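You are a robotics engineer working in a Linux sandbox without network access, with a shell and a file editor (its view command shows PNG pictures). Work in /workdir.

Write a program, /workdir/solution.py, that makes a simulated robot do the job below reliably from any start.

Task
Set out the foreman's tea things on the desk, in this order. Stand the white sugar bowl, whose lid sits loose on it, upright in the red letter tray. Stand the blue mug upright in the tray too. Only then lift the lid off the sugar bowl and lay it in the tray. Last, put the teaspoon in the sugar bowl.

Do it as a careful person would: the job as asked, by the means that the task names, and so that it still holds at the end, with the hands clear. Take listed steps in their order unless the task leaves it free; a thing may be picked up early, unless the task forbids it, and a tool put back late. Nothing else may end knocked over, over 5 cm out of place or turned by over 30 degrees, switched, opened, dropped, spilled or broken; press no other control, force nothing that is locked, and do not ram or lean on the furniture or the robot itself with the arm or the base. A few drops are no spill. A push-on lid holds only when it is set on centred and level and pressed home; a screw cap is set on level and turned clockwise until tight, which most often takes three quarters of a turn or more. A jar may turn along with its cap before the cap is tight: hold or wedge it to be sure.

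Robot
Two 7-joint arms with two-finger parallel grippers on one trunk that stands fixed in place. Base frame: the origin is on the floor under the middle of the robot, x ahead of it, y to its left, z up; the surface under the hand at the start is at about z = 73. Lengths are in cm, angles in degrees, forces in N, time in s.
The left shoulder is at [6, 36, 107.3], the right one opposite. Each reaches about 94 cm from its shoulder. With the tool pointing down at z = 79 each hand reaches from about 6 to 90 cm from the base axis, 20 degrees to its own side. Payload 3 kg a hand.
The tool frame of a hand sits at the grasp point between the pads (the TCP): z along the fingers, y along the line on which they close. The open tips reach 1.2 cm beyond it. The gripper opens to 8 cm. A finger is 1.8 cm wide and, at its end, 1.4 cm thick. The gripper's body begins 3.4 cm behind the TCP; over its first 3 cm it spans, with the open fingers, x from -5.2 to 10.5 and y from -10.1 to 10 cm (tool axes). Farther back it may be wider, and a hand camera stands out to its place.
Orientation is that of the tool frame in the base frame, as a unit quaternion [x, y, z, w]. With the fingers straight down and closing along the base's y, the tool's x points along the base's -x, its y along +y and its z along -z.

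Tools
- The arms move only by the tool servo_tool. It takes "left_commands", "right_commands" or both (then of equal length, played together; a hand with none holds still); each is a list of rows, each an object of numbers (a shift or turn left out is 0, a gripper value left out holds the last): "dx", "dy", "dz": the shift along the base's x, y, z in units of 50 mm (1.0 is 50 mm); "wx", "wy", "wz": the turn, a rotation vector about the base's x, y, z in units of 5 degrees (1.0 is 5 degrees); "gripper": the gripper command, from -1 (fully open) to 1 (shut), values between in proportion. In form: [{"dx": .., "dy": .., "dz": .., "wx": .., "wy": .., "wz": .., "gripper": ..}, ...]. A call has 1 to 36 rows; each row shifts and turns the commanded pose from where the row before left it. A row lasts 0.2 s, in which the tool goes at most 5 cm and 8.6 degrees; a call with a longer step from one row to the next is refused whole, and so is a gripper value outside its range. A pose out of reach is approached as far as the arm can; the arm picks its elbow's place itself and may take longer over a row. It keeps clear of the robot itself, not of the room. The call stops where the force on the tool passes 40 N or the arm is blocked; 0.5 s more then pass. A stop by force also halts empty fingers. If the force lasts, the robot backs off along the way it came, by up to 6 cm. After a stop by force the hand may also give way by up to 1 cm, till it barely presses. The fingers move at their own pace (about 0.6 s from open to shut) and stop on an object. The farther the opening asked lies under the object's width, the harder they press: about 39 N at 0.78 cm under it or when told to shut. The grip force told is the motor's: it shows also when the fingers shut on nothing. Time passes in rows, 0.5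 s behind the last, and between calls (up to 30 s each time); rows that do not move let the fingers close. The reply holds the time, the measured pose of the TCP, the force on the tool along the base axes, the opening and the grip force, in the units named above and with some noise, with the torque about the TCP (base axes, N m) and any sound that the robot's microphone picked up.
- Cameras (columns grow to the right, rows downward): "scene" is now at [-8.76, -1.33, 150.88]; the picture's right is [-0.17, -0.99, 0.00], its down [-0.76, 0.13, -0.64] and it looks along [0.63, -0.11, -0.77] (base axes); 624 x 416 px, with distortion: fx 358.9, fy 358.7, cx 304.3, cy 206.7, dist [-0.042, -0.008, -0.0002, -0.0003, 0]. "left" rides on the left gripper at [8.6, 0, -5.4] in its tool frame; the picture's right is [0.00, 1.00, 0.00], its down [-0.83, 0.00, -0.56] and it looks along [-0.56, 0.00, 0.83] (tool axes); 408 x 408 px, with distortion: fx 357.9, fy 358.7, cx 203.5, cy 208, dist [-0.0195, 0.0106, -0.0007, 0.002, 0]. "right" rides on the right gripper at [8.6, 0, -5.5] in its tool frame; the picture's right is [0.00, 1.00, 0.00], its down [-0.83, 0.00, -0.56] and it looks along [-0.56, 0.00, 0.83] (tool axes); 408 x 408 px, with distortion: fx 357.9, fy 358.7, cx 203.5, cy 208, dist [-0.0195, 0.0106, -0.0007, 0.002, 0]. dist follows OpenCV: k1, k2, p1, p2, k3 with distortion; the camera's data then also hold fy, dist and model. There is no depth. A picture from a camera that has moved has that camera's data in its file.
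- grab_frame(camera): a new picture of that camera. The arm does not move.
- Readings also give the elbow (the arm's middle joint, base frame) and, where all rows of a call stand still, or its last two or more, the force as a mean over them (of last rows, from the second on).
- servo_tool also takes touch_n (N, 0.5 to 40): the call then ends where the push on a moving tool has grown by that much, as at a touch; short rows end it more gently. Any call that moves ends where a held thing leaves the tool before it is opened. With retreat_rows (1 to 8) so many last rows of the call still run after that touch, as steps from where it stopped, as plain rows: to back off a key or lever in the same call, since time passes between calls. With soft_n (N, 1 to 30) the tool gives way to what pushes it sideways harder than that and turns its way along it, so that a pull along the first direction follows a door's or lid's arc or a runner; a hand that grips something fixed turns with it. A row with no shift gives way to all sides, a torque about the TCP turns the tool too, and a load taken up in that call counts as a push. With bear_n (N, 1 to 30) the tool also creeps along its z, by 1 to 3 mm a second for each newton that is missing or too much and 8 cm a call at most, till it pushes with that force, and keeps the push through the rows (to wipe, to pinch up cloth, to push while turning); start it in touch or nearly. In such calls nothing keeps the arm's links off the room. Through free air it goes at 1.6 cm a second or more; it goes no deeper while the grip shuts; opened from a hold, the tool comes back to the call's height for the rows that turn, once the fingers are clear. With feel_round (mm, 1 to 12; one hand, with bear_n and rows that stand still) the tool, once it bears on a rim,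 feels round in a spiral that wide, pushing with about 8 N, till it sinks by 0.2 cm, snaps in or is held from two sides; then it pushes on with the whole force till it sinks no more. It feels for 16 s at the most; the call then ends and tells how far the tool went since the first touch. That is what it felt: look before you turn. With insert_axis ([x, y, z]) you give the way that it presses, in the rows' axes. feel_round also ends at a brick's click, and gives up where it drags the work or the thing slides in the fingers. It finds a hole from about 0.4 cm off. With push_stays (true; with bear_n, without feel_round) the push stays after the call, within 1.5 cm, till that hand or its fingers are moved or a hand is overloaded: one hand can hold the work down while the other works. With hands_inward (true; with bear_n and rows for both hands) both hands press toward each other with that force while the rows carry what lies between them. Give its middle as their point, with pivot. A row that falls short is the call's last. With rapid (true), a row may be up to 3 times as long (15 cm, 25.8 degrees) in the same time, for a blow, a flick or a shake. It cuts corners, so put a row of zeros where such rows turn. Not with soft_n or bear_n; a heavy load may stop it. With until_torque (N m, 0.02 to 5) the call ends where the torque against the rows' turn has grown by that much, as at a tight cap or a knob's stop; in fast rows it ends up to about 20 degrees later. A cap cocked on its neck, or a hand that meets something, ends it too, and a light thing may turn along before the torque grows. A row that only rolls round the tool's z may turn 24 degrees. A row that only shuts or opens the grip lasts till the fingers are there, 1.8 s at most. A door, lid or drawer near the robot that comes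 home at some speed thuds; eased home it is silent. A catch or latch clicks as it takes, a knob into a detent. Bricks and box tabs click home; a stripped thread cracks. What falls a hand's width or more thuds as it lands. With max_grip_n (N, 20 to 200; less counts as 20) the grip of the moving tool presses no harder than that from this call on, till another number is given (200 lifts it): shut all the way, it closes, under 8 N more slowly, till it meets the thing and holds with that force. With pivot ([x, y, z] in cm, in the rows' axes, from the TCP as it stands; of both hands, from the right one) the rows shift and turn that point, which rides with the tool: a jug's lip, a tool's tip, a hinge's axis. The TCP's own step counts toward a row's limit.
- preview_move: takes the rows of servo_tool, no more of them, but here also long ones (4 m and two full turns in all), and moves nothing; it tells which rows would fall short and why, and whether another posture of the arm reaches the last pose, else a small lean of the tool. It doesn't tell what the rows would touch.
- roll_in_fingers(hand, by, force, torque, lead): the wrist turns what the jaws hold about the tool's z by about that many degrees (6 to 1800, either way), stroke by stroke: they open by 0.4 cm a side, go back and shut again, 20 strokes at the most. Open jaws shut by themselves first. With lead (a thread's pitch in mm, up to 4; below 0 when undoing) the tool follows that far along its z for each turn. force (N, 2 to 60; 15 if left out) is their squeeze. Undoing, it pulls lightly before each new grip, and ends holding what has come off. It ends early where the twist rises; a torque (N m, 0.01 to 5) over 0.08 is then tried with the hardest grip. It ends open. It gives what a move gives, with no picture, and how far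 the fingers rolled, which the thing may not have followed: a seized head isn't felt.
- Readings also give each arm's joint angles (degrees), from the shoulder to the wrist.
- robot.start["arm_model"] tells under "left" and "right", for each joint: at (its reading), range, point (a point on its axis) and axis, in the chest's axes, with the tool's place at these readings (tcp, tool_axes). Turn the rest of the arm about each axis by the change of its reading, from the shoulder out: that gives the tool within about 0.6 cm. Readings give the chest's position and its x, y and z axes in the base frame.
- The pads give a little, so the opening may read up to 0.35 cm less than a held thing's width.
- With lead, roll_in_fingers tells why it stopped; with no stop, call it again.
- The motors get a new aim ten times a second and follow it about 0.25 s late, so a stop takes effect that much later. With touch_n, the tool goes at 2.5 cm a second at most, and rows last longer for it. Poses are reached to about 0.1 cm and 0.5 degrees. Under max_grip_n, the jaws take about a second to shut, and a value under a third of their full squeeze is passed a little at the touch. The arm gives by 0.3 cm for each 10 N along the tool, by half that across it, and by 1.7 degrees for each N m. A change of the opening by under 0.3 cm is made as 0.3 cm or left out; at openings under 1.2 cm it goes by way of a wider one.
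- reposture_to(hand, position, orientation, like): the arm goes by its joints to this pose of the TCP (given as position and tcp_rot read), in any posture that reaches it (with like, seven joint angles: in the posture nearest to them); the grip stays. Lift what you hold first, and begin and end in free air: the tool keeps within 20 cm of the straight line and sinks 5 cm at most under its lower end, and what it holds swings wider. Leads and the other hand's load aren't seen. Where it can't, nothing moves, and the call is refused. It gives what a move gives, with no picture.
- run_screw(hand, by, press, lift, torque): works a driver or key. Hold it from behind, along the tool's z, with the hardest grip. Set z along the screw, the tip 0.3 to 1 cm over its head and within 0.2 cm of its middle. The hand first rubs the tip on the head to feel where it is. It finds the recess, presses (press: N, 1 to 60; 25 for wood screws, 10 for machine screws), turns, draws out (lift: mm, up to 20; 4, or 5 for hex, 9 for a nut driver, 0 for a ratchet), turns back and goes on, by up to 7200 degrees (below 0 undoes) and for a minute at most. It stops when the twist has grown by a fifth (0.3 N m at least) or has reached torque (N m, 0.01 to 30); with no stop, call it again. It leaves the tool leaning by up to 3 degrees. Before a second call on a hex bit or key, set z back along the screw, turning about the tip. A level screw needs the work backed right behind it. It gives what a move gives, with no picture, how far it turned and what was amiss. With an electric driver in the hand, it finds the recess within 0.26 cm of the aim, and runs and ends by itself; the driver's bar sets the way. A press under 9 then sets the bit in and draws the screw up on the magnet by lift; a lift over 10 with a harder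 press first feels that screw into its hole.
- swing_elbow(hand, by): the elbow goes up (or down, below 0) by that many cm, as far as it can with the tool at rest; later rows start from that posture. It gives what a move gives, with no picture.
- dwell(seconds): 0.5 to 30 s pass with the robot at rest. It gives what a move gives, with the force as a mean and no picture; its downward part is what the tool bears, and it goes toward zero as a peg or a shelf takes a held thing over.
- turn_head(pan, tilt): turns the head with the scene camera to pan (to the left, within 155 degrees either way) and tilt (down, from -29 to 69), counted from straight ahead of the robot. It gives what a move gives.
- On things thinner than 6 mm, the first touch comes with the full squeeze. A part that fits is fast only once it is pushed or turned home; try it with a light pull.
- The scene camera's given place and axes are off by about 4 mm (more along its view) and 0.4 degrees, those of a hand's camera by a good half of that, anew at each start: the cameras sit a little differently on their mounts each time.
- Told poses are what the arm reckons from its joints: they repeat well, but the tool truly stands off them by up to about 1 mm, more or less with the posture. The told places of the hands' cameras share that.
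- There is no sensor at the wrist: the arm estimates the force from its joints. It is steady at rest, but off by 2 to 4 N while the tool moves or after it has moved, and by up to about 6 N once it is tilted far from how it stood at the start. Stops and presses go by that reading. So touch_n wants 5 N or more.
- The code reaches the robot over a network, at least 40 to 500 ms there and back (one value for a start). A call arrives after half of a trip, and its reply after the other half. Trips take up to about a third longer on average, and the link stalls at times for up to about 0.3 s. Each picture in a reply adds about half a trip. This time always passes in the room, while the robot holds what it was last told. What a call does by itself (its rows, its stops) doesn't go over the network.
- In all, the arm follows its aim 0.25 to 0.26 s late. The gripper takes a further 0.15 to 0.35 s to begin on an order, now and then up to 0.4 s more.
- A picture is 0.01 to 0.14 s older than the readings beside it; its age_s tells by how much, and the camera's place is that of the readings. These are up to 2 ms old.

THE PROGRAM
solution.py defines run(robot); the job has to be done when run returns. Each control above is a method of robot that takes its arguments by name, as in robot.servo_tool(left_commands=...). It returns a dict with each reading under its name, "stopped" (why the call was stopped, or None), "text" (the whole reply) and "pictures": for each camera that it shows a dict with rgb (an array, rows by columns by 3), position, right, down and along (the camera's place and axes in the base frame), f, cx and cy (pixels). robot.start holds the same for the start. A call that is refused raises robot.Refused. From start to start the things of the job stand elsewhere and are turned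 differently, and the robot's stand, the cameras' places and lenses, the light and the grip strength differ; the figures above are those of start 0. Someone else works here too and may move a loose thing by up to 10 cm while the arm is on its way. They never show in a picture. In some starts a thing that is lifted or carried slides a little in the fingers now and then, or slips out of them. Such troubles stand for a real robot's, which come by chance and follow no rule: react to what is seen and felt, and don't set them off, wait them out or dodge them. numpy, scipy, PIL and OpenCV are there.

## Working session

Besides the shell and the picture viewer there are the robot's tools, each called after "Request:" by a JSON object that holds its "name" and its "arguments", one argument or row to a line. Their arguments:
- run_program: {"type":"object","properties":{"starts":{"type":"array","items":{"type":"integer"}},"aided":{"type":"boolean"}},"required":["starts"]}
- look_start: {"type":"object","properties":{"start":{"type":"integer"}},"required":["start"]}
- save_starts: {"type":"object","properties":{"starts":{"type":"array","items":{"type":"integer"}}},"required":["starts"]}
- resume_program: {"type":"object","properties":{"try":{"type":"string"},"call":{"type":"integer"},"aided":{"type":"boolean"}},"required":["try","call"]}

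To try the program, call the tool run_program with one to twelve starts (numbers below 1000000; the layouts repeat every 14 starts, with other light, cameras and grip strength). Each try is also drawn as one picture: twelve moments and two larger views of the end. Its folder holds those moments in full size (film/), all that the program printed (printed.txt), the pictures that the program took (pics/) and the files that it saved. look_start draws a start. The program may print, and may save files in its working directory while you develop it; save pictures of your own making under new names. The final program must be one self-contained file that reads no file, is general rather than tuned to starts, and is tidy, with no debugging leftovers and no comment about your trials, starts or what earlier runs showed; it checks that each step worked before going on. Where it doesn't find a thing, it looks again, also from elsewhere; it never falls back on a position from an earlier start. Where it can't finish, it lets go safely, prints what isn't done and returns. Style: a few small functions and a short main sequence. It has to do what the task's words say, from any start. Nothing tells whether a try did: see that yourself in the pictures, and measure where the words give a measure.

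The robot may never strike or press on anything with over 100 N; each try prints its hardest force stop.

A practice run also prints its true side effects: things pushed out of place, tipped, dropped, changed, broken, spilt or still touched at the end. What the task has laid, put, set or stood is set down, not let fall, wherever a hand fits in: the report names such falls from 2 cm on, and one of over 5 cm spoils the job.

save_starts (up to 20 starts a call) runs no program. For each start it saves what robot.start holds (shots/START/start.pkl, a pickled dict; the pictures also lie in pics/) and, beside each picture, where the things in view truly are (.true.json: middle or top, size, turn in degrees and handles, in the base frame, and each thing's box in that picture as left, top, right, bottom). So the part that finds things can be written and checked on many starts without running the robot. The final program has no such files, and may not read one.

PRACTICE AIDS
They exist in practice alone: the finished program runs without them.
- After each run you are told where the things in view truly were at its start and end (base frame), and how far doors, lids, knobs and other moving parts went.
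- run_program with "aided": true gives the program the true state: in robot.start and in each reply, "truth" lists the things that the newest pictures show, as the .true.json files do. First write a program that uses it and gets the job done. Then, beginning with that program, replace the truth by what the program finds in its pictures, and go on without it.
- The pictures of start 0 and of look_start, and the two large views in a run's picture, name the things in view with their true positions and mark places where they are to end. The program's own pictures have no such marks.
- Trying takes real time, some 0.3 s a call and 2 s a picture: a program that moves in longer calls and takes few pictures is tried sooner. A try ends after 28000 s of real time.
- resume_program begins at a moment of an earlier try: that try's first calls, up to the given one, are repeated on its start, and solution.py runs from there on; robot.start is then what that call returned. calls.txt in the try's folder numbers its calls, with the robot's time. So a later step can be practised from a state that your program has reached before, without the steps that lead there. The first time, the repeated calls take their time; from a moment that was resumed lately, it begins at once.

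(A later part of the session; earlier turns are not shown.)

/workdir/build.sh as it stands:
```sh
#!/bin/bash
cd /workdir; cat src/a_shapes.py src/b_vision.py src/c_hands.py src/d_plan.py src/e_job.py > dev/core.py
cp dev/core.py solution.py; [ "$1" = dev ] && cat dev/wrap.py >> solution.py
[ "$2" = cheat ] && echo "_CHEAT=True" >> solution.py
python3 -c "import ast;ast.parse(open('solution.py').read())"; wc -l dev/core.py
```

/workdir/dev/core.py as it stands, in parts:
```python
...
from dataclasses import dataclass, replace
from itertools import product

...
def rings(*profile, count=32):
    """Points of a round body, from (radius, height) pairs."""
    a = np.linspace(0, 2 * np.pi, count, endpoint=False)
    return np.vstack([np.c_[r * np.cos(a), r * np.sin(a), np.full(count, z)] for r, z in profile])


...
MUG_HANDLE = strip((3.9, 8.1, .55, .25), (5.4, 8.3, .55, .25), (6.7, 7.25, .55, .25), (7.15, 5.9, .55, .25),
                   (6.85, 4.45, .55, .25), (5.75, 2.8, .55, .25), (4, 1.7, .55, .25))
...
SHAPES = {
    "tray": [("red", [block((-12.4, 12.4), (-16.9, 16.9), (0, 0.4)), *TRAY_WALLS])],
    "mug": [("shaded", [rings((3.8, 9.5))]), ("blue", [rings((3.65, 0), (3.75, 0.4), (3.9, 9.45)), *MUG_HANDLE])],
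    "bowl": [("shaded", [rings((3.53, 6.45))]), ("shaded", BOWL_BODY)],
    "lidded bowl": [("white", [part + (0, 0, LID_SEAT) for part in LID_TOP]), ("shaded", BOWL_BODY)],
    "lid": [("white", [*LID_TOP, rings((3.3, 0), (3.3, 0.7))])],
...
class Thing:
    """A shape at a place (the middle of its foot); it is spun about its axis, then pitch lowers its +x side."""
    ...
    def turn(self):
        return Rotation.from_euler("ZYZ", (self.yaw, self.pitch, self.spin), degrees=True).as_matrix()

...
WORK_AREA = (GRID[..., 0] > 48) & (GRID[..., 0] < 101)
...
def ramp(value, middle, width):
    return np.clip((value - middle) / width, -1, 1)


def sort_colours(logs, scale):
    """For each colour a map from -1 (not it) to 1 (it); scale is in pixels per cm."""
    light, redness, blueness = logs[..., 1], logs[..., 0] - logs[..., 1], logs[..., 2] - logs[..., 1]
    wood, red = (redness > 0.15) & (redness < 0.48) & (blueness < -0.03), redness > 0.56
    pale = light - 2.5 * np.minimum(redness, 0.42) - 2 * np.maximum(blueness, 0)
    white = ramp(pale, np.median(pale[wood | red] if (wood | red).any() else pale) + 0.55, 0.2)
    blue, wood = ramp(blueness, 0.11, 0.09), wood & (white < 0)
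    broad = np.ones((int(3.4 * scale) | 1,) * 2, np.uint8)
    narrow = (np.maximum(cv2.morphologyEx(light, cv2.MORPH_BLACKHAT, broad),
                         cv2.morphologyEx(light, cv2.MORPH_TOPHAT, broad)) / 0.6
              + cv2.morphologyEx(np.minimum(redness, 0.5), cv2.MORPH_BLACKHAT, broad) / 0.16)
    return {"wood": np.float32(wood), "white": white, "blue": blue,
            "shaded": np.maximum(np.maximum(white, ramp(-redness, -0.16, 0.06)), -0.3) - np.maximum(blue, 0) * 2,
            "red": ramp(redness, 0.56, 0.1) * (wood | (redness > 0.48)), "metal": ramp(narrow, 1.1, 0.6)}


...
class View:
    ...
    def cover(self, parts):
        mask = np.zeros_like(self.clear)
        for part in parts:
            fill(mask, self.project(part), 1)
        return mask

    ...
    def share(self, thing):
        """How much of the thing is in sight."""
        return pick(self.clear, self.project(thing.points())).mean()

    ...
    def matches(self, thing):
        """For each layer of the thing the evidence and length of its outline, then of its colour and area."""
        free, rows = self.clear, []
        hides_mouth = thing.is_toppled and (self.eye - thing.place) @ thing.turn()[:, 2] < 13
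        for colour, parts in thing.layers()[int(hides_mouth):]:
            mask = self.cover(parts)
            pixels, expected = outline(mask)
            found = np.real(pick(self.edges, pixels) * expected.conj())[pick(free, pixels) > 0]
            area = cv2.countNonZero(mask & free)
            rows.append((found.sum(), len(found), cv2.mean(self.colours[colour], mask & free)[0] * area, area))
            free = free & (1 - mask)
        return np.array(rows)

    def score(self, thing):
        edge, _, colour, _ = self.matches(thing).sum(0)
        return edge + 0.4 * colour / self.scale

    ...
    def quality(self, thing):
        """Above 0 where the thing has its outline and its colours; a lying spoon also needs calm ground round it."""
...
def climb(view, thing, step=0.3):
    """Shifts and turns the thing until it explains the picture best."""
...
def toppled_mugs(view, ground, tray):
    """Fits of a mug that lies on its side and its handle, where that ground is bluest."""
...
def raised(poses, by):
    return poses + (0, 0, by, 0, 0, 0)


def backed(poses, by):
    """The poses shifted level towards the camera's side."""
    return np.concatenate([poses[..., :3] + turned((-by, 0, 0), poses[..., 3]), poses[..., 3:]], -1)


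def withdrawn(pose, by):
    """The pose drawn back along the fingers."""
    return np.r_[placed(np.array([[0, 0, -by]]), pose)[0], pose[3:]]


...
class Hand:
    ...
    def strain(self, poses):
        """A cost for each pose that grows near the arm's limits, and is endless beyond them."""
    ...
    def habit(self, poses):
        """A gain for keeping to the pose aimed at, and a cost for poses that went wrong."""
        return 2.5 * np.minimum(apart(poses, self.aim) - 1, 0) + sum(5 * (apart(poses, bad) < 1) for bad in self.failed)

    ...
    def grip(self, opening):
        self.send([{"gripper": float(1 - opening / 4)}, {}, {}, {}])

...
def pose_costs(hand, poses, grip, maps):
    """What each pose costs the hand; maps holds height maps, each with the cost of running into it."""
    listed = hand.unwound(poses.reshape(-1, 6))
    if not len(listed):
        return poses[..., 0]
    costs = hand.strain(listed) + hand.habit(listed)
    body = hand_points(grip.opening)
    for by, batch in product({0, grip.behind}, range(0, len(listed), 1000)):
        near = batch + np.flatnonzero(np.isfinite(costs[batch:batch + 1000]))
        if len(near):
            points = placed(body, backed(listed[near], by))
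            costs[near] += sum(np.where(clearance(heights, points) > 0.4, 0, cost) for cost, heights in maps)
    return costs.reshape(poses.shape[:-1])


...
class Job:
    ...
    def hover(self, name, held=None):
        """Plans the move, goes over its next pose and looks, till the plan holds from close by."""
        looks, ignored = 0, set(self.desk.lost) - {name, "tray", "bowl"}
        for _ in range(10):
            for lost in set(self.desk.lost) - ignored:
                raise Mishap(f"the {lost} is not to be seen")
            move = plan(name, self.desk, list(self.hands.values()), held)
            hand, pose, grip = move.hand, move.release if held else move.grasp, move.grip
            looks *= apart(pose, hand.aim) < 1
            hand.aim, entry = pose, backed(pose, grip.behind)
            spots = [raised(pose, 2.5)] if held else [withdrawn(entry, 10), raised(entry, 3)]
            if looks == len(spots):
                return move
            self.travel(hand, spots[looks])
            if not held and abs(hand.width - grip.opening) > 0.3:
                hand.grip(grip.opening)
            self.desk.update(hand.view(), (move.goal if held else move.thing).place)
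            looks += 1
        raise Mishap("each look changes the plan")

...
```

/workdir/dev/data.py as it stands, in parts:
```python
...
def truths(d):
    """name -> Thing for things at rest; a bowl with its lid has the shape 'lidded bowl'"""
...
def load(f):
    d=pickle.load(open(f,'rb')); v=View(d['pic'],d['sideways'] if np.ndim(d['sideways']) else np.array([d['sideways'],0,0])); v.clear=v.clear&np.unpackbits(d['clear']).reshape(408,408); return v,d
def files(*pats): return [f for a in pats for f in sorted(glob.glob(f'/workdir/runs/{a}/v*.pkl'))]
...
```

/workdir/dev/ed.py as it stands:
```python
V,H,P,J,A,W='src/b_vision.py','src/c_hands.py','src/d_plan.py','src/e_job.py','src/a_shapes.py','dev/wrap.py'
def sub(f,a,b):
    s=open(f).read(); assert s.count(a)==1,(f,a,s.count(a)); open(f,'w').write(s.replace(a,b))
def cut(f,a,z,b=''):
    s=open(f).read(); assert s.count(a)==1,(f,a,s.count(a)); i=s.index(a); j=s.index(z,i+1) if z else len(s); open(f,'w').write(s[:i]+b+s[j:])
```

View /workdir/dev/v.png

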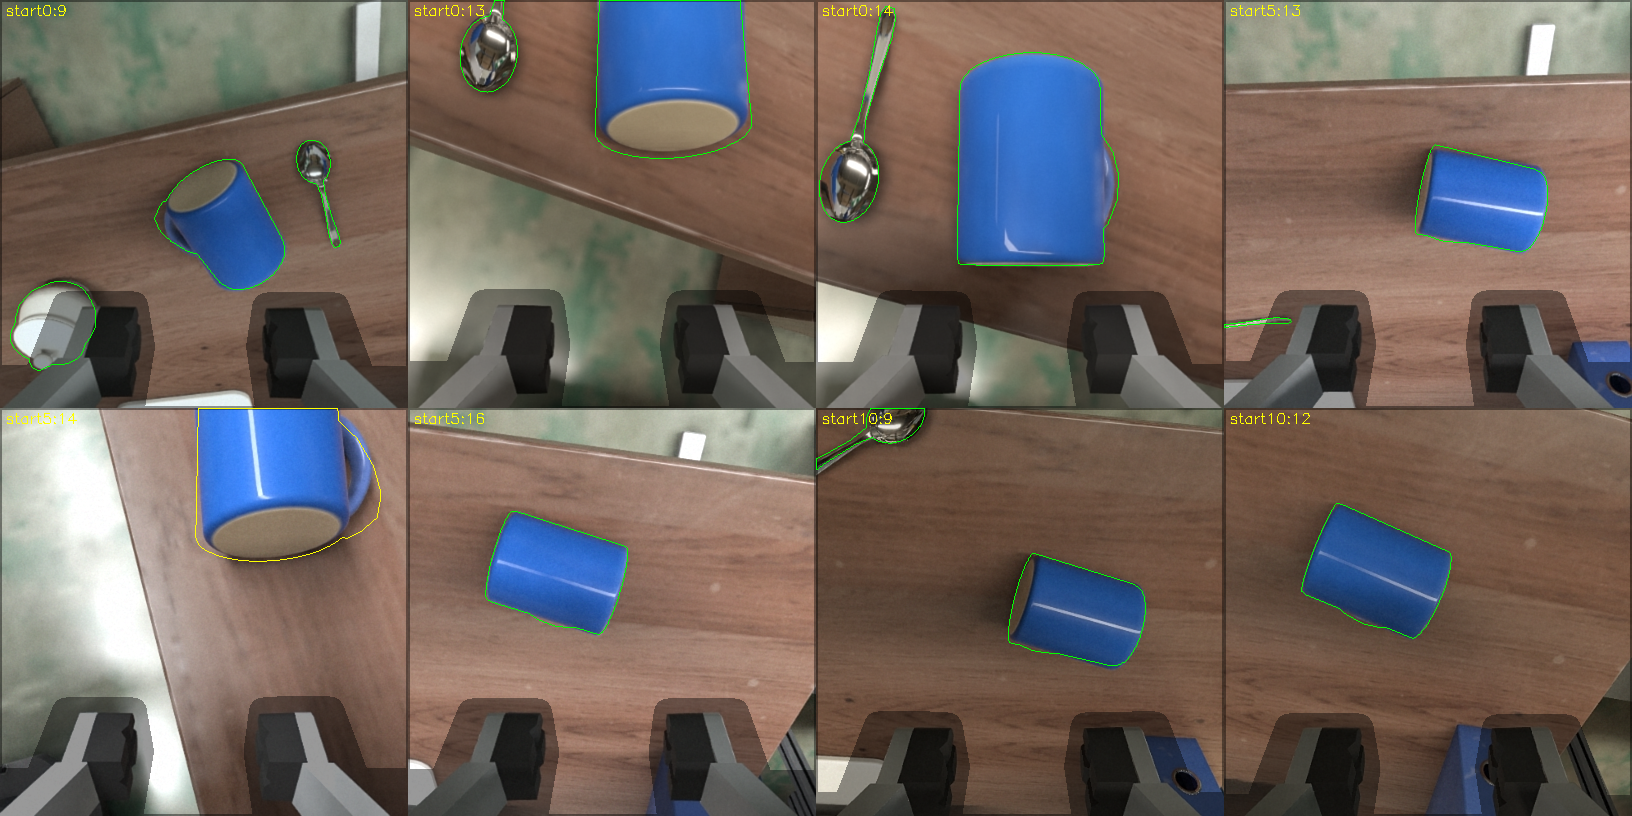

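```bash
cd /workdir; cp -r src dev/src_v14; cat dev/data.py | head -40; PYTHONPATH=dev python3 - <<'E'
from ed import *
sub(A,'''    "mug": [("shaded", [rings((3.8, 9.5))]), ("blue", [rings((3.65, 0), (3.75, 0.4), (3.9, 9.45)), *MUG_HANDLE])],''',
'''    "mug": [("shaded", [rings((3.8, 9.5))]), ("clay", [rings((3.25, 0))]),
            ("blue", [rings((3.65, 0), (3.75, 0.4), (3.9, 9.45)), *MUG_HANDLE])],''')
sub(A,'from itertools import product','from itertools import compress, product')
sub(V,'''        free, rows = self.clear, []
        hides_mouth = thing.is_toppled and (self.eye - thing.place) @ thing.turn()[:, 2] < 13
        for colour, parts in thing.layers()[int(hides_mouth):]:
''','''        free, rows, layers = self.clear, [], thing.layers()
        if thing.shape == "mug":
            along = (self.eye - thing.place) @ thing.turn()[:, 2]
            layers = compress(layers, (along > 12, along < -3, True))
        for colour, parts in layers:
''')
sub(V,'''"white": white, "blue": blue,
''','''"white": white, "blue": blue, "clay": ramp(-blueness, 0.15, 0.1),
''')
sub(P,'''    costs = hand.strain(listed) + hand.habit(listed)
''','''    costs = np.maximum(hand.strain(listed), hand.strain(backed(listed, grip.behind))) + hand.habit(listed)
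''')
sub(J,'''            spots = [raised(pose, 2.5)] if held else [withdrawn(entry, 10), raised(entry, 3)]
''','''            far = withdrawn(entry, 10) if np.isfinite(hand.strain(withdrawn(entry, 11)[None])) else raised(entry, 8)
            spots = [raised(pose, 2.5)] if held else [far, raised(entry, 3)]
''')
E
./build.sh dev; cd dev; cat > tp.py <<'E'
from data import *
for run,ns in (('030_start0',(9,12,13,14,17,35)),('030_start5',(13,14,16,17)),('030_start10',(9,10,12,13,16)),('030_start8',(9,12)),('030_start3',(9,))):
    for n in ns:
        v,d=load(f'/workdir/runs/{run}/v{n:02d}.pkl')
        t=[t for t in d['truth'] if t['name']=='mug']
        fits=list(toppled_mugs(v,WORK_AREA,None))
        print(run,n,t[0]['centre'] if t else None,' | '.join(f"{np.round(f.place[:2],1)} {f.yaw%360:.0f} {f.spin} s{v.score(f):.0f} q{v.quality(f):.2f}" for f in sorted(fits,key=v.score,reverse=True)[:3]))
E
python3 tp.py
```

```text
import sys,glob,pickle,time
sys.path.insert(0,'/workdir/dev')
from core import *
import core
cv2.setNumThreads(1)
TN={'tray':'letter tray','mug':'mug','bowl':'sugar bowl','lid':'sugar bowl lid','spoon':'teaspoon'}
def truths(d):
    """name -> Thing for things at rest; a bowl with its lid has the shape 'lidded bowl'"""
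    T={t['name']:t for t in d['truth']}; out={}
    for n in TN:
        t=T.get(TN[n])
        if t and n!=d['held'] and t['tilt']<8 and t['foot_top_z'][0]<73.6:
            p=np.r_[t['centre'][:2],max(t['foot_top_z'][0],73)]
            if n=='mug': p=p-turned((1.9,0,0),t['yaw'])
            out[n]=Thing(n,p,t['yaw'])
    if 'bowl' in out:
        l=T.get(TN['lid']); b=out['bowl']
        on=(d['held']!='lid' and abs(l['foot_top_z'][0]-b.place[2]-5.8)<.5 and np.hypot(*(l['centre'][:2]-b.place[:2]))<1) if l else d['lid_on']
        if on: out['bowl']=replace(b,shape='lidded bowl')
    return out
def hide(T,n):
    P=[p for k,t in T.items() if k not in(n,'tray') for p in t.parts()]
    if 'tray' in T and n!='tray' and not in_tray(T['tray'],T.get(n,T['tray'].shifted(99,0))): P+=T['tray'].parts()[1:]
    return P
def load(f):
    d=pickle.load(open(f,'rb')); v=View(d['pic'],d['sideways'] if np.ndim(d['sideways']) else np.array([d['sideways'],0,0])); v.clear=v.clear&np.unpackbits(d['clear']).reshape(408,408); return v,d
def files(*pats): return [f for a in pats for f in sorted(glob.glob(f'/workdir/runs/{a}/v*.pkl'))]
def desk_of(run,n,key='after'):
    run='/workdir/runs/'+run.replace('_','_start'); D=pickle.load(open(run+'/desk.pkl','rb')); d=Desk(); sh=d.bare.shape
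    d.bare,d.covered=[np.unpackbits(D[k])[:sh[0]*sh[1]].reshape(sh)>0 for k in('bare','covered')]
    d.things={k:old(t) for k,t in pickle.load(open(f'{run}/v{n:02d}.pkl','rb'))[key].items()}; d.lost={}
    return d
class FR:
    start={'left_position':[35,48,108],'right_position':[35,-48,108],'left_tcp_rot':[0,1,0,0],'right_tcp_rot':[0,1,0,0],'left_grip_width':8,'right_grip_width':8}
def hands(): return list(Job(FR()).hands.values())
def picture(d,*but):
    h=d.heights(0.1,*but); return np.ascontiguousarray(np.dstack([np.clip((h-72)*20,0,255),d.bare*90,(h>100)*255]).astype(np.uint8))
def old(t): return Thing(*t) if len(t)==6 else Thing(*t[:4],0,t[4])
1178 dev/core.py
030_start0 9 [63.9, 23.0, 76.1] [58.8 23.4] 16 -67 s799 q0.19 | [68.1 26. ] 196 67 s695 q0.12 | [58.8 23.3] 16 67 s685 q-0.05
030_start0 12 [63.9, 23.0, 76.1] [58.9 23.4] 15 -67 s1060 q0.14 | [68.1 26. ] 196 67 s903 q0.10 | [58.9 23.4] 15 67 s900 q-0.12
030_start0 13 [63.9, 23.0, 76.1] 
030_start0 14 [63.9, 23.0, 76.1] [59.1 23.3] 16 -67 s1300 q0.36 | [68.3 25.9] 196 67 s1244 q0.30 | [59.1 23.3] 16 67 s1184 q0.01
030_start0 17 [63.9, 23.0, 76.1] 
030_start0 35 [63.9, 23.0, 76.1] 
030_start5 13 [65.7, 38.4, 76.1] [62.9 34.1] 77 -67 s839 q0.16 | [65.1 43.4] 257 67 s792 q0.14 | [62.9 34.2] 77 67 s767 q-0.19
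030_start5 14 [65.7, 38.4, 76.1] 
030_start5 16 [65.7, 38.4, 76.1] [63.  34.2] 77 -67 s814 q0.46 | [65.  43.5] 258 67 s780 q0.39 | [63.  34.2] 77 67 s761 q0.05
030_start5 17 [65.7, 38.4, 76.1] [63.  34.2] 77 -67 s1187 q0.36 | [63.  34.2] 77 67 s990 q0.11 | [65.2 43.6] 257 67 s928 q-0.35
030_start10 9 [71.2, 45.7, 76.1] [68.6 41.4] 77 -67 s868 q0.33 | [68.5 41.4] 77 67 s804 q0.03 | [70.6 50.7] 258 67 s765 q0.08
030_start10 10 [71.2, 45.7, 76.1] 
030_start10 12 [71.2, 45.7, 76.1] [68.6 41.5] 77 -67 s827 q0.47 | [70.8 50.8] 257 67 s792 q0.39 | [68.6 41.5] 76 67 s782 q0.06
030_start10 13 [71.2, 45.7, 76.1] [68.5 41.4] 76 -67 s1046 q0.42 | [68.6 41.4] 77 67 s850 q0.13 | [70.6 50.7] 258 67 s828 q-0.12
030_start10 16 [71.2, 45.7, 76.1] [68.5 41.5] 77 -67 s1224 q0.20 | [68.6 41.5] 77 67 s1138 q-0.07 | [71.  50.9] 255 67 s1021 q-0.06
030_start8 9 [64.1, 37.1, 76.1] [59.  36.3] 27 -67 s806 q0.28 | [58.9 36.3] 28 67 s702 q0.05 | [67.6 40.8] 208 67 s616 q-0.06
030_start8 12 [64.1, 37.1, 76.1] [67.5 40.8] 209 67 s901 q-0.18 | [67.5 40.8] 209 -67 s814 q-0.40
030_start3 9 [76.8, 46.6, 76.1] [76.6 41.6] 105 -67 s847 q0.53 | [74.1 50.8] 285 67 s818 q0.47 | [76.6 41.6] 105 67 s765 q0.05
```

```bash
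cd /workdir/dev; cat > tp2.py <<'E'
from data import *
S=[('030_start0',9,58.8,23.4,16),('030_start0',12,58.9,23.4,15),('030_start5',13,62.9,34.1,77),('030_start10',9,68.6,41.4,77),('030_start8',9,59,36.3,27)]
V=[(load(f'/workdir/runs/{r}/v{n:02d}.pkl')[0],Thing('mug',np.array([x,y,76.8]),yaw,90,-67)) for r,n,x,y,yaw in S]
for r in (3.0,3.1,3.2,3.3,3.4):
  for z in (0,0.15):
    SHAPES['mug'][1]=('clay',[rings((r,z))])
    out=[]
    for v,t in V:
        f=climb(v,t); m=v.matches(f); out.append(f"{v.quality(f):.2f} (e{m[0,0]/max(m[0,1],1):.2f} c{m[0,2]/max(m[0,3],1):.2f})")
    print(r,z,*out)
E
python3 tp2.py
```

```text
3.0 0 0.15 (e0.81 c0.28) 0.13 (e0.92 c0.06) 0.17 (e0.97 c-0.14) 0.34 (e0.93 c0.65) 0.26 (e0.76 c0.71)
3.0 0.15 0.14 (e0.80 c0.27) 0.06 (e0.88 c0.02) 0.08 (e0.92 c-0.46) 0.26 (e0.83 c0.49) 0.23 (e0.76 c0.67)
3.1 0 0.17 (e0.92 c0.25) 0.15 (e0.97 c0.04) 0.16 (e0.97 c-0.16) 0.35 (e0.94 c0.69) 0.26 (e0.87 c0.65)
3.1 0.15 0.17 (e0.93 c0.27) 0.06 (e0.92 c-0.01) 0.07 (e0.92 c-0.48) 0.27 (e0.91 c0.53) 0.26 (e0.87 c0.65)
3.2 0 0.19 (e1.01 c0.22) 0.14 (e0.99 c-0.01) 0.16 (e0.98 c-0.18) 0.32 (e0.98 c0.53) 0.27 (e0.96 c0.59)
3.2 0.15 0.18 (e1.03 c0.24) 0.06 (e0.95 c-0.05) 0.07 (e0.92 c-0.48) 0.29 (e0.97 c0.57) 0.27 (e0.95 c0.59)
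3.3 0 0.18 (e1.04 c0.15) 0.13 (e0.99 c-0.05) 0.16 (e0.98 c-0.20) 0.31 (e0.97 c0.51) 0.27 (e1.00 c0.53)
3.3 0.15 0.19 (e1.05 c0.18) 0.06 (e0.97 c-0.09) 0.07 (e0.93 c-0.49) 0.25 (e0.92 c0.37) 0.26 (e0.99 c0.53)
3.4 0 0.16 (e1.03 c0.11) 0.12 (e0.98 c-0.06) 0.13 (e0.99 c-0.30) 0.30 (e0.98 c0.46) 0.25 (e0.98 c0.47)
3.4 0.15 0.15 (e1.03 c0.12) 0.05 (e0.89 c-0.15) 0.07 (e0.93 c-0.50) 0.25 (e0.96 c0.39) 0.23 (e0.97 c0.45)
```

```bash
cd /workdir/dev; cat >> tp2.py <<'E'
SHAPES['mug'][1]=('clay',[rings((3.0,0))])
for v,t in V:
    f=climb(v,t); m=v.cover(f.layers()[1][1]); L=v.logs[m>0]; print(np.median(L[:,0]-L[:,1]).round(2),np.median(L[:,2]-L[:,1]).round(2),np.median(L[:,1]).round(2))
print('mouths')
for f in files('027_start5*')[::12]:
    v,d=load(f); T=truths(d)
    if 'mug' in T and v.share(T['mug'])>.9:
        m=v.cover(T['mug'].layers()[0][1]); L=v.logs[m>0]; print(np.median(L[:,0]-L[:,1]).round(2),np.median(L[:,2]-L[:,1]).round(2),np.median(L[:,1]).round(2))
E
python3 tp2.py | tail -22
```

```text
3.0 0 0.15 (e0.81 c0.28) 0.13 (e0.92 c0.06) 0.17 (e0.97 c-0.14) 0.34 (e0.93 c0.65) 0.26 (e0.76 c0.71)
3.0 0.15 0.14 (e0.80 c0.27) 0.06 (e0.88 c0.02) 0.08 (e0.92 c-0.46) 0.26 (e0.83 c0.49) 0.23 (e0.76 c0.67)
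3.1 0 0.17 (e0.92 c0.25) 0.15 (e0.97 c0.04) 0.16 (e0.97 c-0.16) 0.35 (e0.94 c0.69) 0.26 (e0.87 c0.65)
3.1 0.15 0.17 (e0.93 c0.27) 0.06 (e0.92 c-0.01) 0.07 (e0.92 c-0.48) 0.27 (e0.91 c0.53) 0.26 (e0.87 c0.65)
3.2 0 0.19 (e1.01 c0.22) 0.14 (e0.99 c-0.01) 0.16 (e0.98 c-0.18) 0.32 (e0.98 c0.53) 0.27 (e0.96 c0.59)
3.2 0.15 0.18 (e1.03 c0.24) 0.06 (e0.95 c-0.05) 0.07 (e0.92 c-0.48) 0.29 (e0.97 c0.57) 0.27 (e0.95 c0.59)
3.3 0 0.18 (e1.04 c0.15) 0.13 (e0.99 c-0.05) 0.16 (e0.98 c-0.20) 0.31 (e0.97 c0.51) 0.27 (e1.00 c0.53)
3.3 0.15 0.19 (e1.05 c0.18) 0.06 (e0.97 c-0.09) 0.07 (e0.93 c-0.49) 0.25 (e0.92 c0.37) 0.26 (e0.99 c0.53)
3.4 0 0.16 (e1.03 c0.11) 0.12 (e0.98 c-0.06) 0.13 (e0.99 c-0.30) 0.30 (e0.98 c0.46) 0.25 (e0.98 c0.47)
3.4 0.15 0.15 (e1.03 c0.12) 0.05 (e0.89 c-0.15) 0.07 (e0.93 c-0.50) 0.25 (e0.96 c0.39) 0.23 (e0.97 c0.45)
0.07 -0.19 4.65
0.09 -0.18 4.9
0.17 -0.16 4.59
0.19 -0.25 4.27
0.18 -0.23 4.38
mouths
```

```bash
cd /workdir; PYTHONPATH=dev python3 - <<'E'
from ed import *
sub(A,'rings((3.25, 0))','rings((3.15, 0))')
sub(V,'ramp(-blueness, 0.15, 0.1)','ramp(-blueness, 0.08, 0.08)')
E
./build.sh dev; cat dev/topple.py >> solution.py; cd dev; python3 tp.py | awk 'NF>5' | cut -c1-140; ls ../runs/027_start61/pics | wc -l; cat ev.py | head -40
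```

```text
1178 dev/core.py
030_start0 9 [63.9, 23.0, 76.1] [58.8 23.4] 14 -67 s825 q0.32 | [58.8 23.3] 16 67 s715 q0.06 | [68.2 25.9] 195 67 s695 q0.11
030_start0 12 [63.9, 23.0, 76.1] [58.9 23.4] 15 -67 s1081 q0.29 | [58.9 23.4] 16 67 s919 q0.04 | [68.1 26. ] 196 67 s903 q0.10
030_start0 14 [63.9, 23.0, 76.1] [59.1 23.3] 16 -67 s1300 q0.36 | [68.3 25.9] 196 67 s1244 q0.30 | [59.1 23.3] 16 67 s1184 q0.01
030_start5 13 [65.7, 38.4, 76.1] [62.9 34.1] 77 -67 s857 q0.30 | [65.1 43.4] 257 67 s792 q0.14 | [62.8 34.1] 77 67 s783 q-0.01
030_start5 16 [65.7, 38.4, 76.1] [63.  34.2] 77 -67 s814 q0.46 | [65.  43.5] 258 67 s780 q0.39 | [63.  34.2] 77 67 s761 q0.05
030_start5 17 [65.7, 38.4, 76.1] [63.  34.2] 77 -67 s1187 q0.36 | [63.  34.2] 77 67 s990 q0.11 | [65.2 43.6] 257 67 s954 q-0.19
030_start10 9 [71.2, 45.7, 76.1] [68.6 41.4] 77 -67 s877 q0.38 | [68.5 41.4] 77 67 s809 q0.08 | [70.6 50.7] 258 67 s765 q0.08
030_start10 12 [71.2, 45.7, 76.1] [68.6 41.5] 77 -67 s827 q0.47 | [70.8 50.8] 257 67 s792 q0.39 | [68.6 41.5] 76 67 s782 q0.06
030_start10 13 [71.2, 45.7, 76.1] [68.5 41.4] 76 -67 s1046 q0.42 | [70.7 50.8] 257 67 s854 q0.08 | [68.6 41.4] 77 67 s850 q0.13
030_start10 16 [71.2, 45.7, 76.1] [68.5 41.5] 77 -67 s1224 q0.20 | [68.6 41.5] 77 67 s1138 q-0.07 | [71.  50.9] 255 67 s1021 q-0.06
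030_start8 9 [64.1, 37.1, 76.1] [58.9 36.4] 26 -67 s807 q0.33 | [59.  36.3] 27 67 s707 q0.05 | [67.6 40.8] 208 67 s616 q-0.06
030_start8 12 [64.1, 37.1, 76.1] [67.5 40.8] 209 67 s923 q-0.01 | [67.5 40.7] 209 -67 s833 q-0.23
030_start3 9 [76.8, 46.6, 76.1] [76.6 41.6] 105 -67 s847 q0.53 | [74.1 50.8] 285 67 s818 q0.47 | [76.6 41.6] 105 67 s765 q0.05
234
from data import *
from multiprocessing import Pool
import zlib
def feat(w,g):
    m=w.matches(g); return [round(float(m[:,0].sum()/(m[:,1].sum()+1)),2)]+[round(float(x),2) for x in m[:,2]/(m[:,3]+1)]
def one(f):
    v,d=load(f); T=truths(d); rng=np.random.default_rng(zlib.crc32(f.encode())); res=[]
    for n,t in T.items():
        w=v.without(hide(T,n)); sh=w.share(t); dist=np.linalg.norm(t.place-v.eye)
        if sh>.3:
            g=refine(w,t.shifted(*rng.uniform(-.7,.7,2),rng.uniform(-3,3)))
            e=g.place-t.place; r=v.axes[0]
            res.append(('pos',f,t.shape,sh,dist,e@r,e@np.cross(r,(0,0,1)),(g.yaw-t.yaw+180)%360-180,w.quality(g),feat(w,g)))
            a=rng.uniform(0,6.28); g=refine(w,t.shifted(*rng.uniform(3,9)*np.array([np.cos(a),np.sin(a)]),rng.uniform(-10,10)))
            if np.linalg.norm(g.place-t.place)>1.5 and w.share(g)>.3: res.append(('neg',f,t.shape,w.share(g),dist,0,0,0,w.quality(g),feat(w,g)))
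    if DET:
      for n in TN:
        if n==d['held'] or (n=='lid' and d['lid_on']): continue
        t=T.get(n); shape=t.shape if t else 'lidded bowl' if n=='bowl' and d['lid_on'] else n
        w=v.without(hide(T,n)); hit=False
        for g in guesses(w,shape,1 if n=='tray' else 3):
            if 'tray' in T and n!='tray' and in_tray(T['tray'],g): g=replace(g,place=np.r_[g.place[:2],TRAY_FLOOR])
            g=refine(w,g)
            if t and np.linalg.norm(g.place-t.place)<1.8 and (n not in('spoon','tray') or abs((g.yaw-t.yaw+180)%360-180)<20): hit=True
            elif w.share(g)>.8: res.append(('fp',f,shape,w.share(g),np.linalg.norm(g.place-v.eye),*g.place[:2],0,w.quality(g),feat(w,g)+[np.round(g.place[:2]).tolist()]))
        if t and w.share(t)>.85 and not hit: res.append(('miss',f,shape,w.share(t),0,0,0,0,0,[]))
    return res
DET='det' in sys.argv
if __name__=='__main__':
    R=[r for rs in Pool(2).map(one,files(*[a for a in sys.argv[1:] if a!='det']),1) for r in rs]; pickle.dump(R,open('/workdir/dev/ev.pkl','wb'))
    nm=lambda r:r[1].split('/')[-2].replace('start','')+':'+r[1][-6:-4]
    for n in SHAPES:
        ok=lambda r:r[2]==n and r[3]>(.6 if n=='tray' else .4)
        for lo,hi in ((0,24),(24,45),(45,200)):
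            P=[r for r in R if r[0]=='pos' and lo<=r[4]<hi and ok(r)]
            if not P: continue
            A=np.array([r[5:9] for r in P]); print(f'{n:5s} {lo}-{hi} n={len(P)} lat {A[:,0].mean():.2f}±{A[:,0].std():.2f} max {abs(A[:,0]).max():.2f} lon {A[:,1].mean():.2f}±{A[:,1].std():.2f} max {abs(A[:,1]).max():.2f} yawmax {abs(A[:,2]).max():.0f} q {np.percentile(A[:,3],[0,10,50]).round(2)}',nm(P[np.argmax(np.hypot(A[:,0],A[:,1]))]))
        P=sorted([r for r in R if r[0]=='pos' and ok(r)],key=lambda r:r[8])[:3]; print('   low',*[f'{nm(r)} s{r[3]:.1f} {r[9]}' for r in P])
        for k in ('neg','fp','miss'):
            N=sorted([r for r in R if r[0]==k and ok(r)],key=lambda r:-r[8])
```

Request:
{"name": "run_program", "arguments": {
  "starts": [0,1,2,6,8,9],
  "aided": true
}}

```text
start 0: the program ran to its end; ended at 251 s after 112 calls; force stops 0; side effects: none; picture: runs/031_start0/film.png
truly, at the start (base frame, cm): sugar bowl middle [73.0, 3.0, 76.2], turned 180.0 degrees; card tray top [68.6, -41.1, 73.4], turned 170.0 degrees; mug middle [66.2, 22.2, 77.7], turned 176.0 degrees; sugar bowl lid middle [73.0, 3.0, 80.6], turned 180.0 degrees; teaspoon middle [65.2, 34.4, 73.7], turned -170.0 degrees; letter tray middle [68.6, -41.1, 76.2], turned 170.0 degrees
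truly, at the end (base frame, cm): sugar bowl middle [73.0, 3.0, 76.2], turned 180.0 degrees; card tray top [68.6, -41.1, 73.4], turned 170.0 degrees; mug middle [66.5, -30.2, 78.1], turned 19.0 degrees; sugar bowl lid middle [73.0, 3.0, 80.6], turned 180.0 degrees; teaspoon middle [65.2, 34.4, 73.7], turned -170.0 degrees; letter tray middle [68.6, -41.1, 76.3], turned 170.0 degrees
truly, parts that move: top foremans desk drawer slides from 0 (shut) to 525 (open) mm: 0 at the start, 0 to 0 on the way, 0 at the end
mug: the arm fell short

start 1: the program ran to its end; ended at 173 s after 68 calls; force stops 0; side effects: none; picture: runs/031_start1/film.png
truly, at the start (base frame, cm): sugar bowl middle [73.0, 13.0, 76.2], turned 180.0 degrees; card tray top [73.1, -27.0, 73.4], turned 10.0 degrees; mug middle [76.1, 48.8, 77.7], turned -43.0 degrees; sugar bowl lid middle [73.0, 13.0, 80.6], turned 180.0 degrees; teaspoon middle [78.3, 30.0, 73.7], turned 140.0 degrees; letter tray middle [73.1, -27.0, 76.2], turned 10.0 degrees; handset middle [103.4, -31.7, 79.6], turned -100.0 degrees
truly, at the end (base frame, cm): sugar bowl middle [73.0, 13.0, 76.2], turned 180.0 degrees; card tray top [73.1, -27.0, 73.4], turned 10.0 degrees; mug middle [67.3, -20.2, 78.1], turned -54.0 degrees; sugar bowl lid middle [73.0, 13.0, 80.6], turned 180.0 degrees; teaspoon middle [78.3, 30.0, 73.7], turned 140.0 degrees
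truly, parts that move: desk phone zero key slides from 0 (shut) to 2 (open) mm: -0 at the start, -0 to -0 on the way, -0 at the end; top foremans desk drawer slides from 0 (shut) to 525 (open) mm: 0 at the start, 0 to 0 on the way, 0 at the end; monitor power button slides from 0 (shut) to 2 (open) mm: -0 at the start, -0 to -0 on the way, -0 at the end

start 2: the program ran to its end; ended at 166 s after 66 calls; force stops 0; side effects: none; picture: runs/031_start2/film.png
truly, at the start (base frame, cm): sugar bowl middle [73.0, 13.0, 76.2], turned 180.0 degrees; card tray top [71.5, -30.0, 73.4], turned 13.0 degrees; mug middle [88.1, 41.2, 77.7], turned -106.0 degrees; sugar bowl lid middle [73.0, 13.0, 80.6], turned -180.0 degrees; teaspoon middle [60.4, 47.1, 73.7], turned -102.0 degrees; letter tray middle [71.5, -30.0, 76.2], turned 13.0 degrees
truly, at the end (base frame, cm): sugar bowl middle [73.0, 13.0, 76.2], turned 180.0 degrees; card tray top [71.5, -30.0, 73.4], turned 13.0 degrees; mug middle [65.0, -23.3, 78.1], turned -63.0 degrees; sugar bowl lid middle [73.0, 13.0, 80.6], turned -180.0 degrees; teaspoon middle [60.4, 47.1, 73.7], turned -102.0 degrees
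truly, parts that move: top foremans desk drawer slides from 0 (shut) to 525 (open) mm: 0 at the start, 0 to 0 on the way, 0 at the end; desk phone zero key slides from 0 (shut) to 2 (open) mm: -0 at the start, -0 to -0 on the way, -0 at the end; monitor power button slides from 0 (shut) to 2 (open) mm: -0 at the start, -0 to -0 on the way, -0 at the end; desk phone nine key slides from 0 (shut) to 2 (open) mm: -0 at the start, -0 to -0 on the way, -0 at the end

start 6: the program ran to its end; ended at 170 s after 67 calls; force stops 0; side effects: none; picture: runs/031_start6/film.png
truly, at the start (base frame, cm): sugar bowl middle [73.0, 8.0, 76.2], turned 180.0 degrees; card tray top [69.2, -20.1, 73.4], turned 85.0 degrees; mug middle [67.3, 37.7, 77.7], turned -2.0 degrees; sugar bowl lid middle [73.0, 8.0, 80.6], turned -180.0 degrees; teaspoon middle [81.6, 32.2, 73.7], turned -5.0 degrees; letter tray middle [69.2, -20.1, 76.2], turned 85.0 degrees
truly, at the end (base frame, cm): sugar bowl middle [73.0, 8.0, 76.2], turned 180.0 degrees; card tray top [69.2, -20.1, 73.4], turned 85.0 degrees; mug middle [60.2, -25.7, 78.1], turned -37.0 degrees; sugar bowl lid middle [73.0, 8.0, 80.6], turned -180.0 degrees; teaspoon middle [81.6, 32.2, 73.7], turned -5.0 degrees
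truly, parts that move: top foremans desk drawer slides from 0 (shut) to 525 (open) mm: 0 at the start, 0 to 0 on the way, 0 at the end

start 8: the program ran to its end; ended at 161 s after 66 calls; force stops 0; side effects: none; picture: runs/031_start8/film.png
truly, at the start (base frame, cm): sugar bowl middle [73.0, 13.0, 76.2], turned 180.0 degrees; card tray top [70.2, -23.0, 73.4], turned -180.0 degrees; mug middle [66.4, 52.6, 77.7], turned 56.0 degrees; sugar bowl lid middle [73.0, 13.0, 80.6], turned -180.0 degrees; teaspoon middle [72.5, 24.5, 73.7], turned 7.0 degrees; letter tray middle [70.2, -23.0, 76.2], turned -180.0 degrees
truly, at the end (base frame, cm): sugar bowl middle [73.0, 13.0, 76.2], turned 180.0 degrees; card tray top [70.2, -23.0, 73.4], turned -180.0 degrees; mug middle [65.8, -14.5, 78.1], turned -41.0 degrees; sugar bowl lid middle [73.0, 13.0, 80.6], turned -180.0 degrees; teaspoon middle [72.5, 24.5, 73.7], turned 7.0 degrees
truly, parts that move: monitor power button slides from 0 (shut) to 2 (open) mm: -0 at the start, -0 to -0 on the way, -0 at the end; top foremans desk drawer slides from 0 (shut) to 525 (open) mm: 0 at the start, 0 to 0 on the way, 0 at the end

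start 9: the program ran to its end; ended at 625 s after 285 calls; force stops 0; side effects: mug blue tipped; picture: runs/031_start9/film.png
truly, at the start (base frame, cm): sugar bowl middle [73.0, 8.0, 76.2], turned 180.0 degrees; card tray top [69.0, -13.8, 73.4], turned 86.0 degrees; mug middle [73.4, 20.1, 77.7], turned 86.0 degrees; sugar bowl lid middle [73.0, 8.0, 80.6], turned 180.0 degrees; teaspoon middle [79.0, 34.8, 73.7], turned 3.0 degrees; letter tray middle [69.0, -13.8, 76.2], turned 86.0 degrees
truly, at the end (base frame, cm): sugar bowl middle [73.0, 8.0, 76.2], turned 180.0 degrees; card tray top [69.0, -13.8, 73.4], turned 86.0 degrees; mug middle [62.2, 15.5, 76.1], turned 163.0 degrees; sugar bowl lid middle [73.0, 8.0, 80.6], turned 180.0 degrees; teaspoon middle [79.0, 34.8, 73.7], turned 3.0 degrees
mug: the fingers met something
mug: there is no room for the hand
mug: the mug is not to be seen
mug: the mug is not to be seen
mug: the mug is not to be seen
mug: the mug is not to be seen
mug: the mug is not to be seen
mug: the mug is not to be seen
Not done: the mug is not in the tray
```

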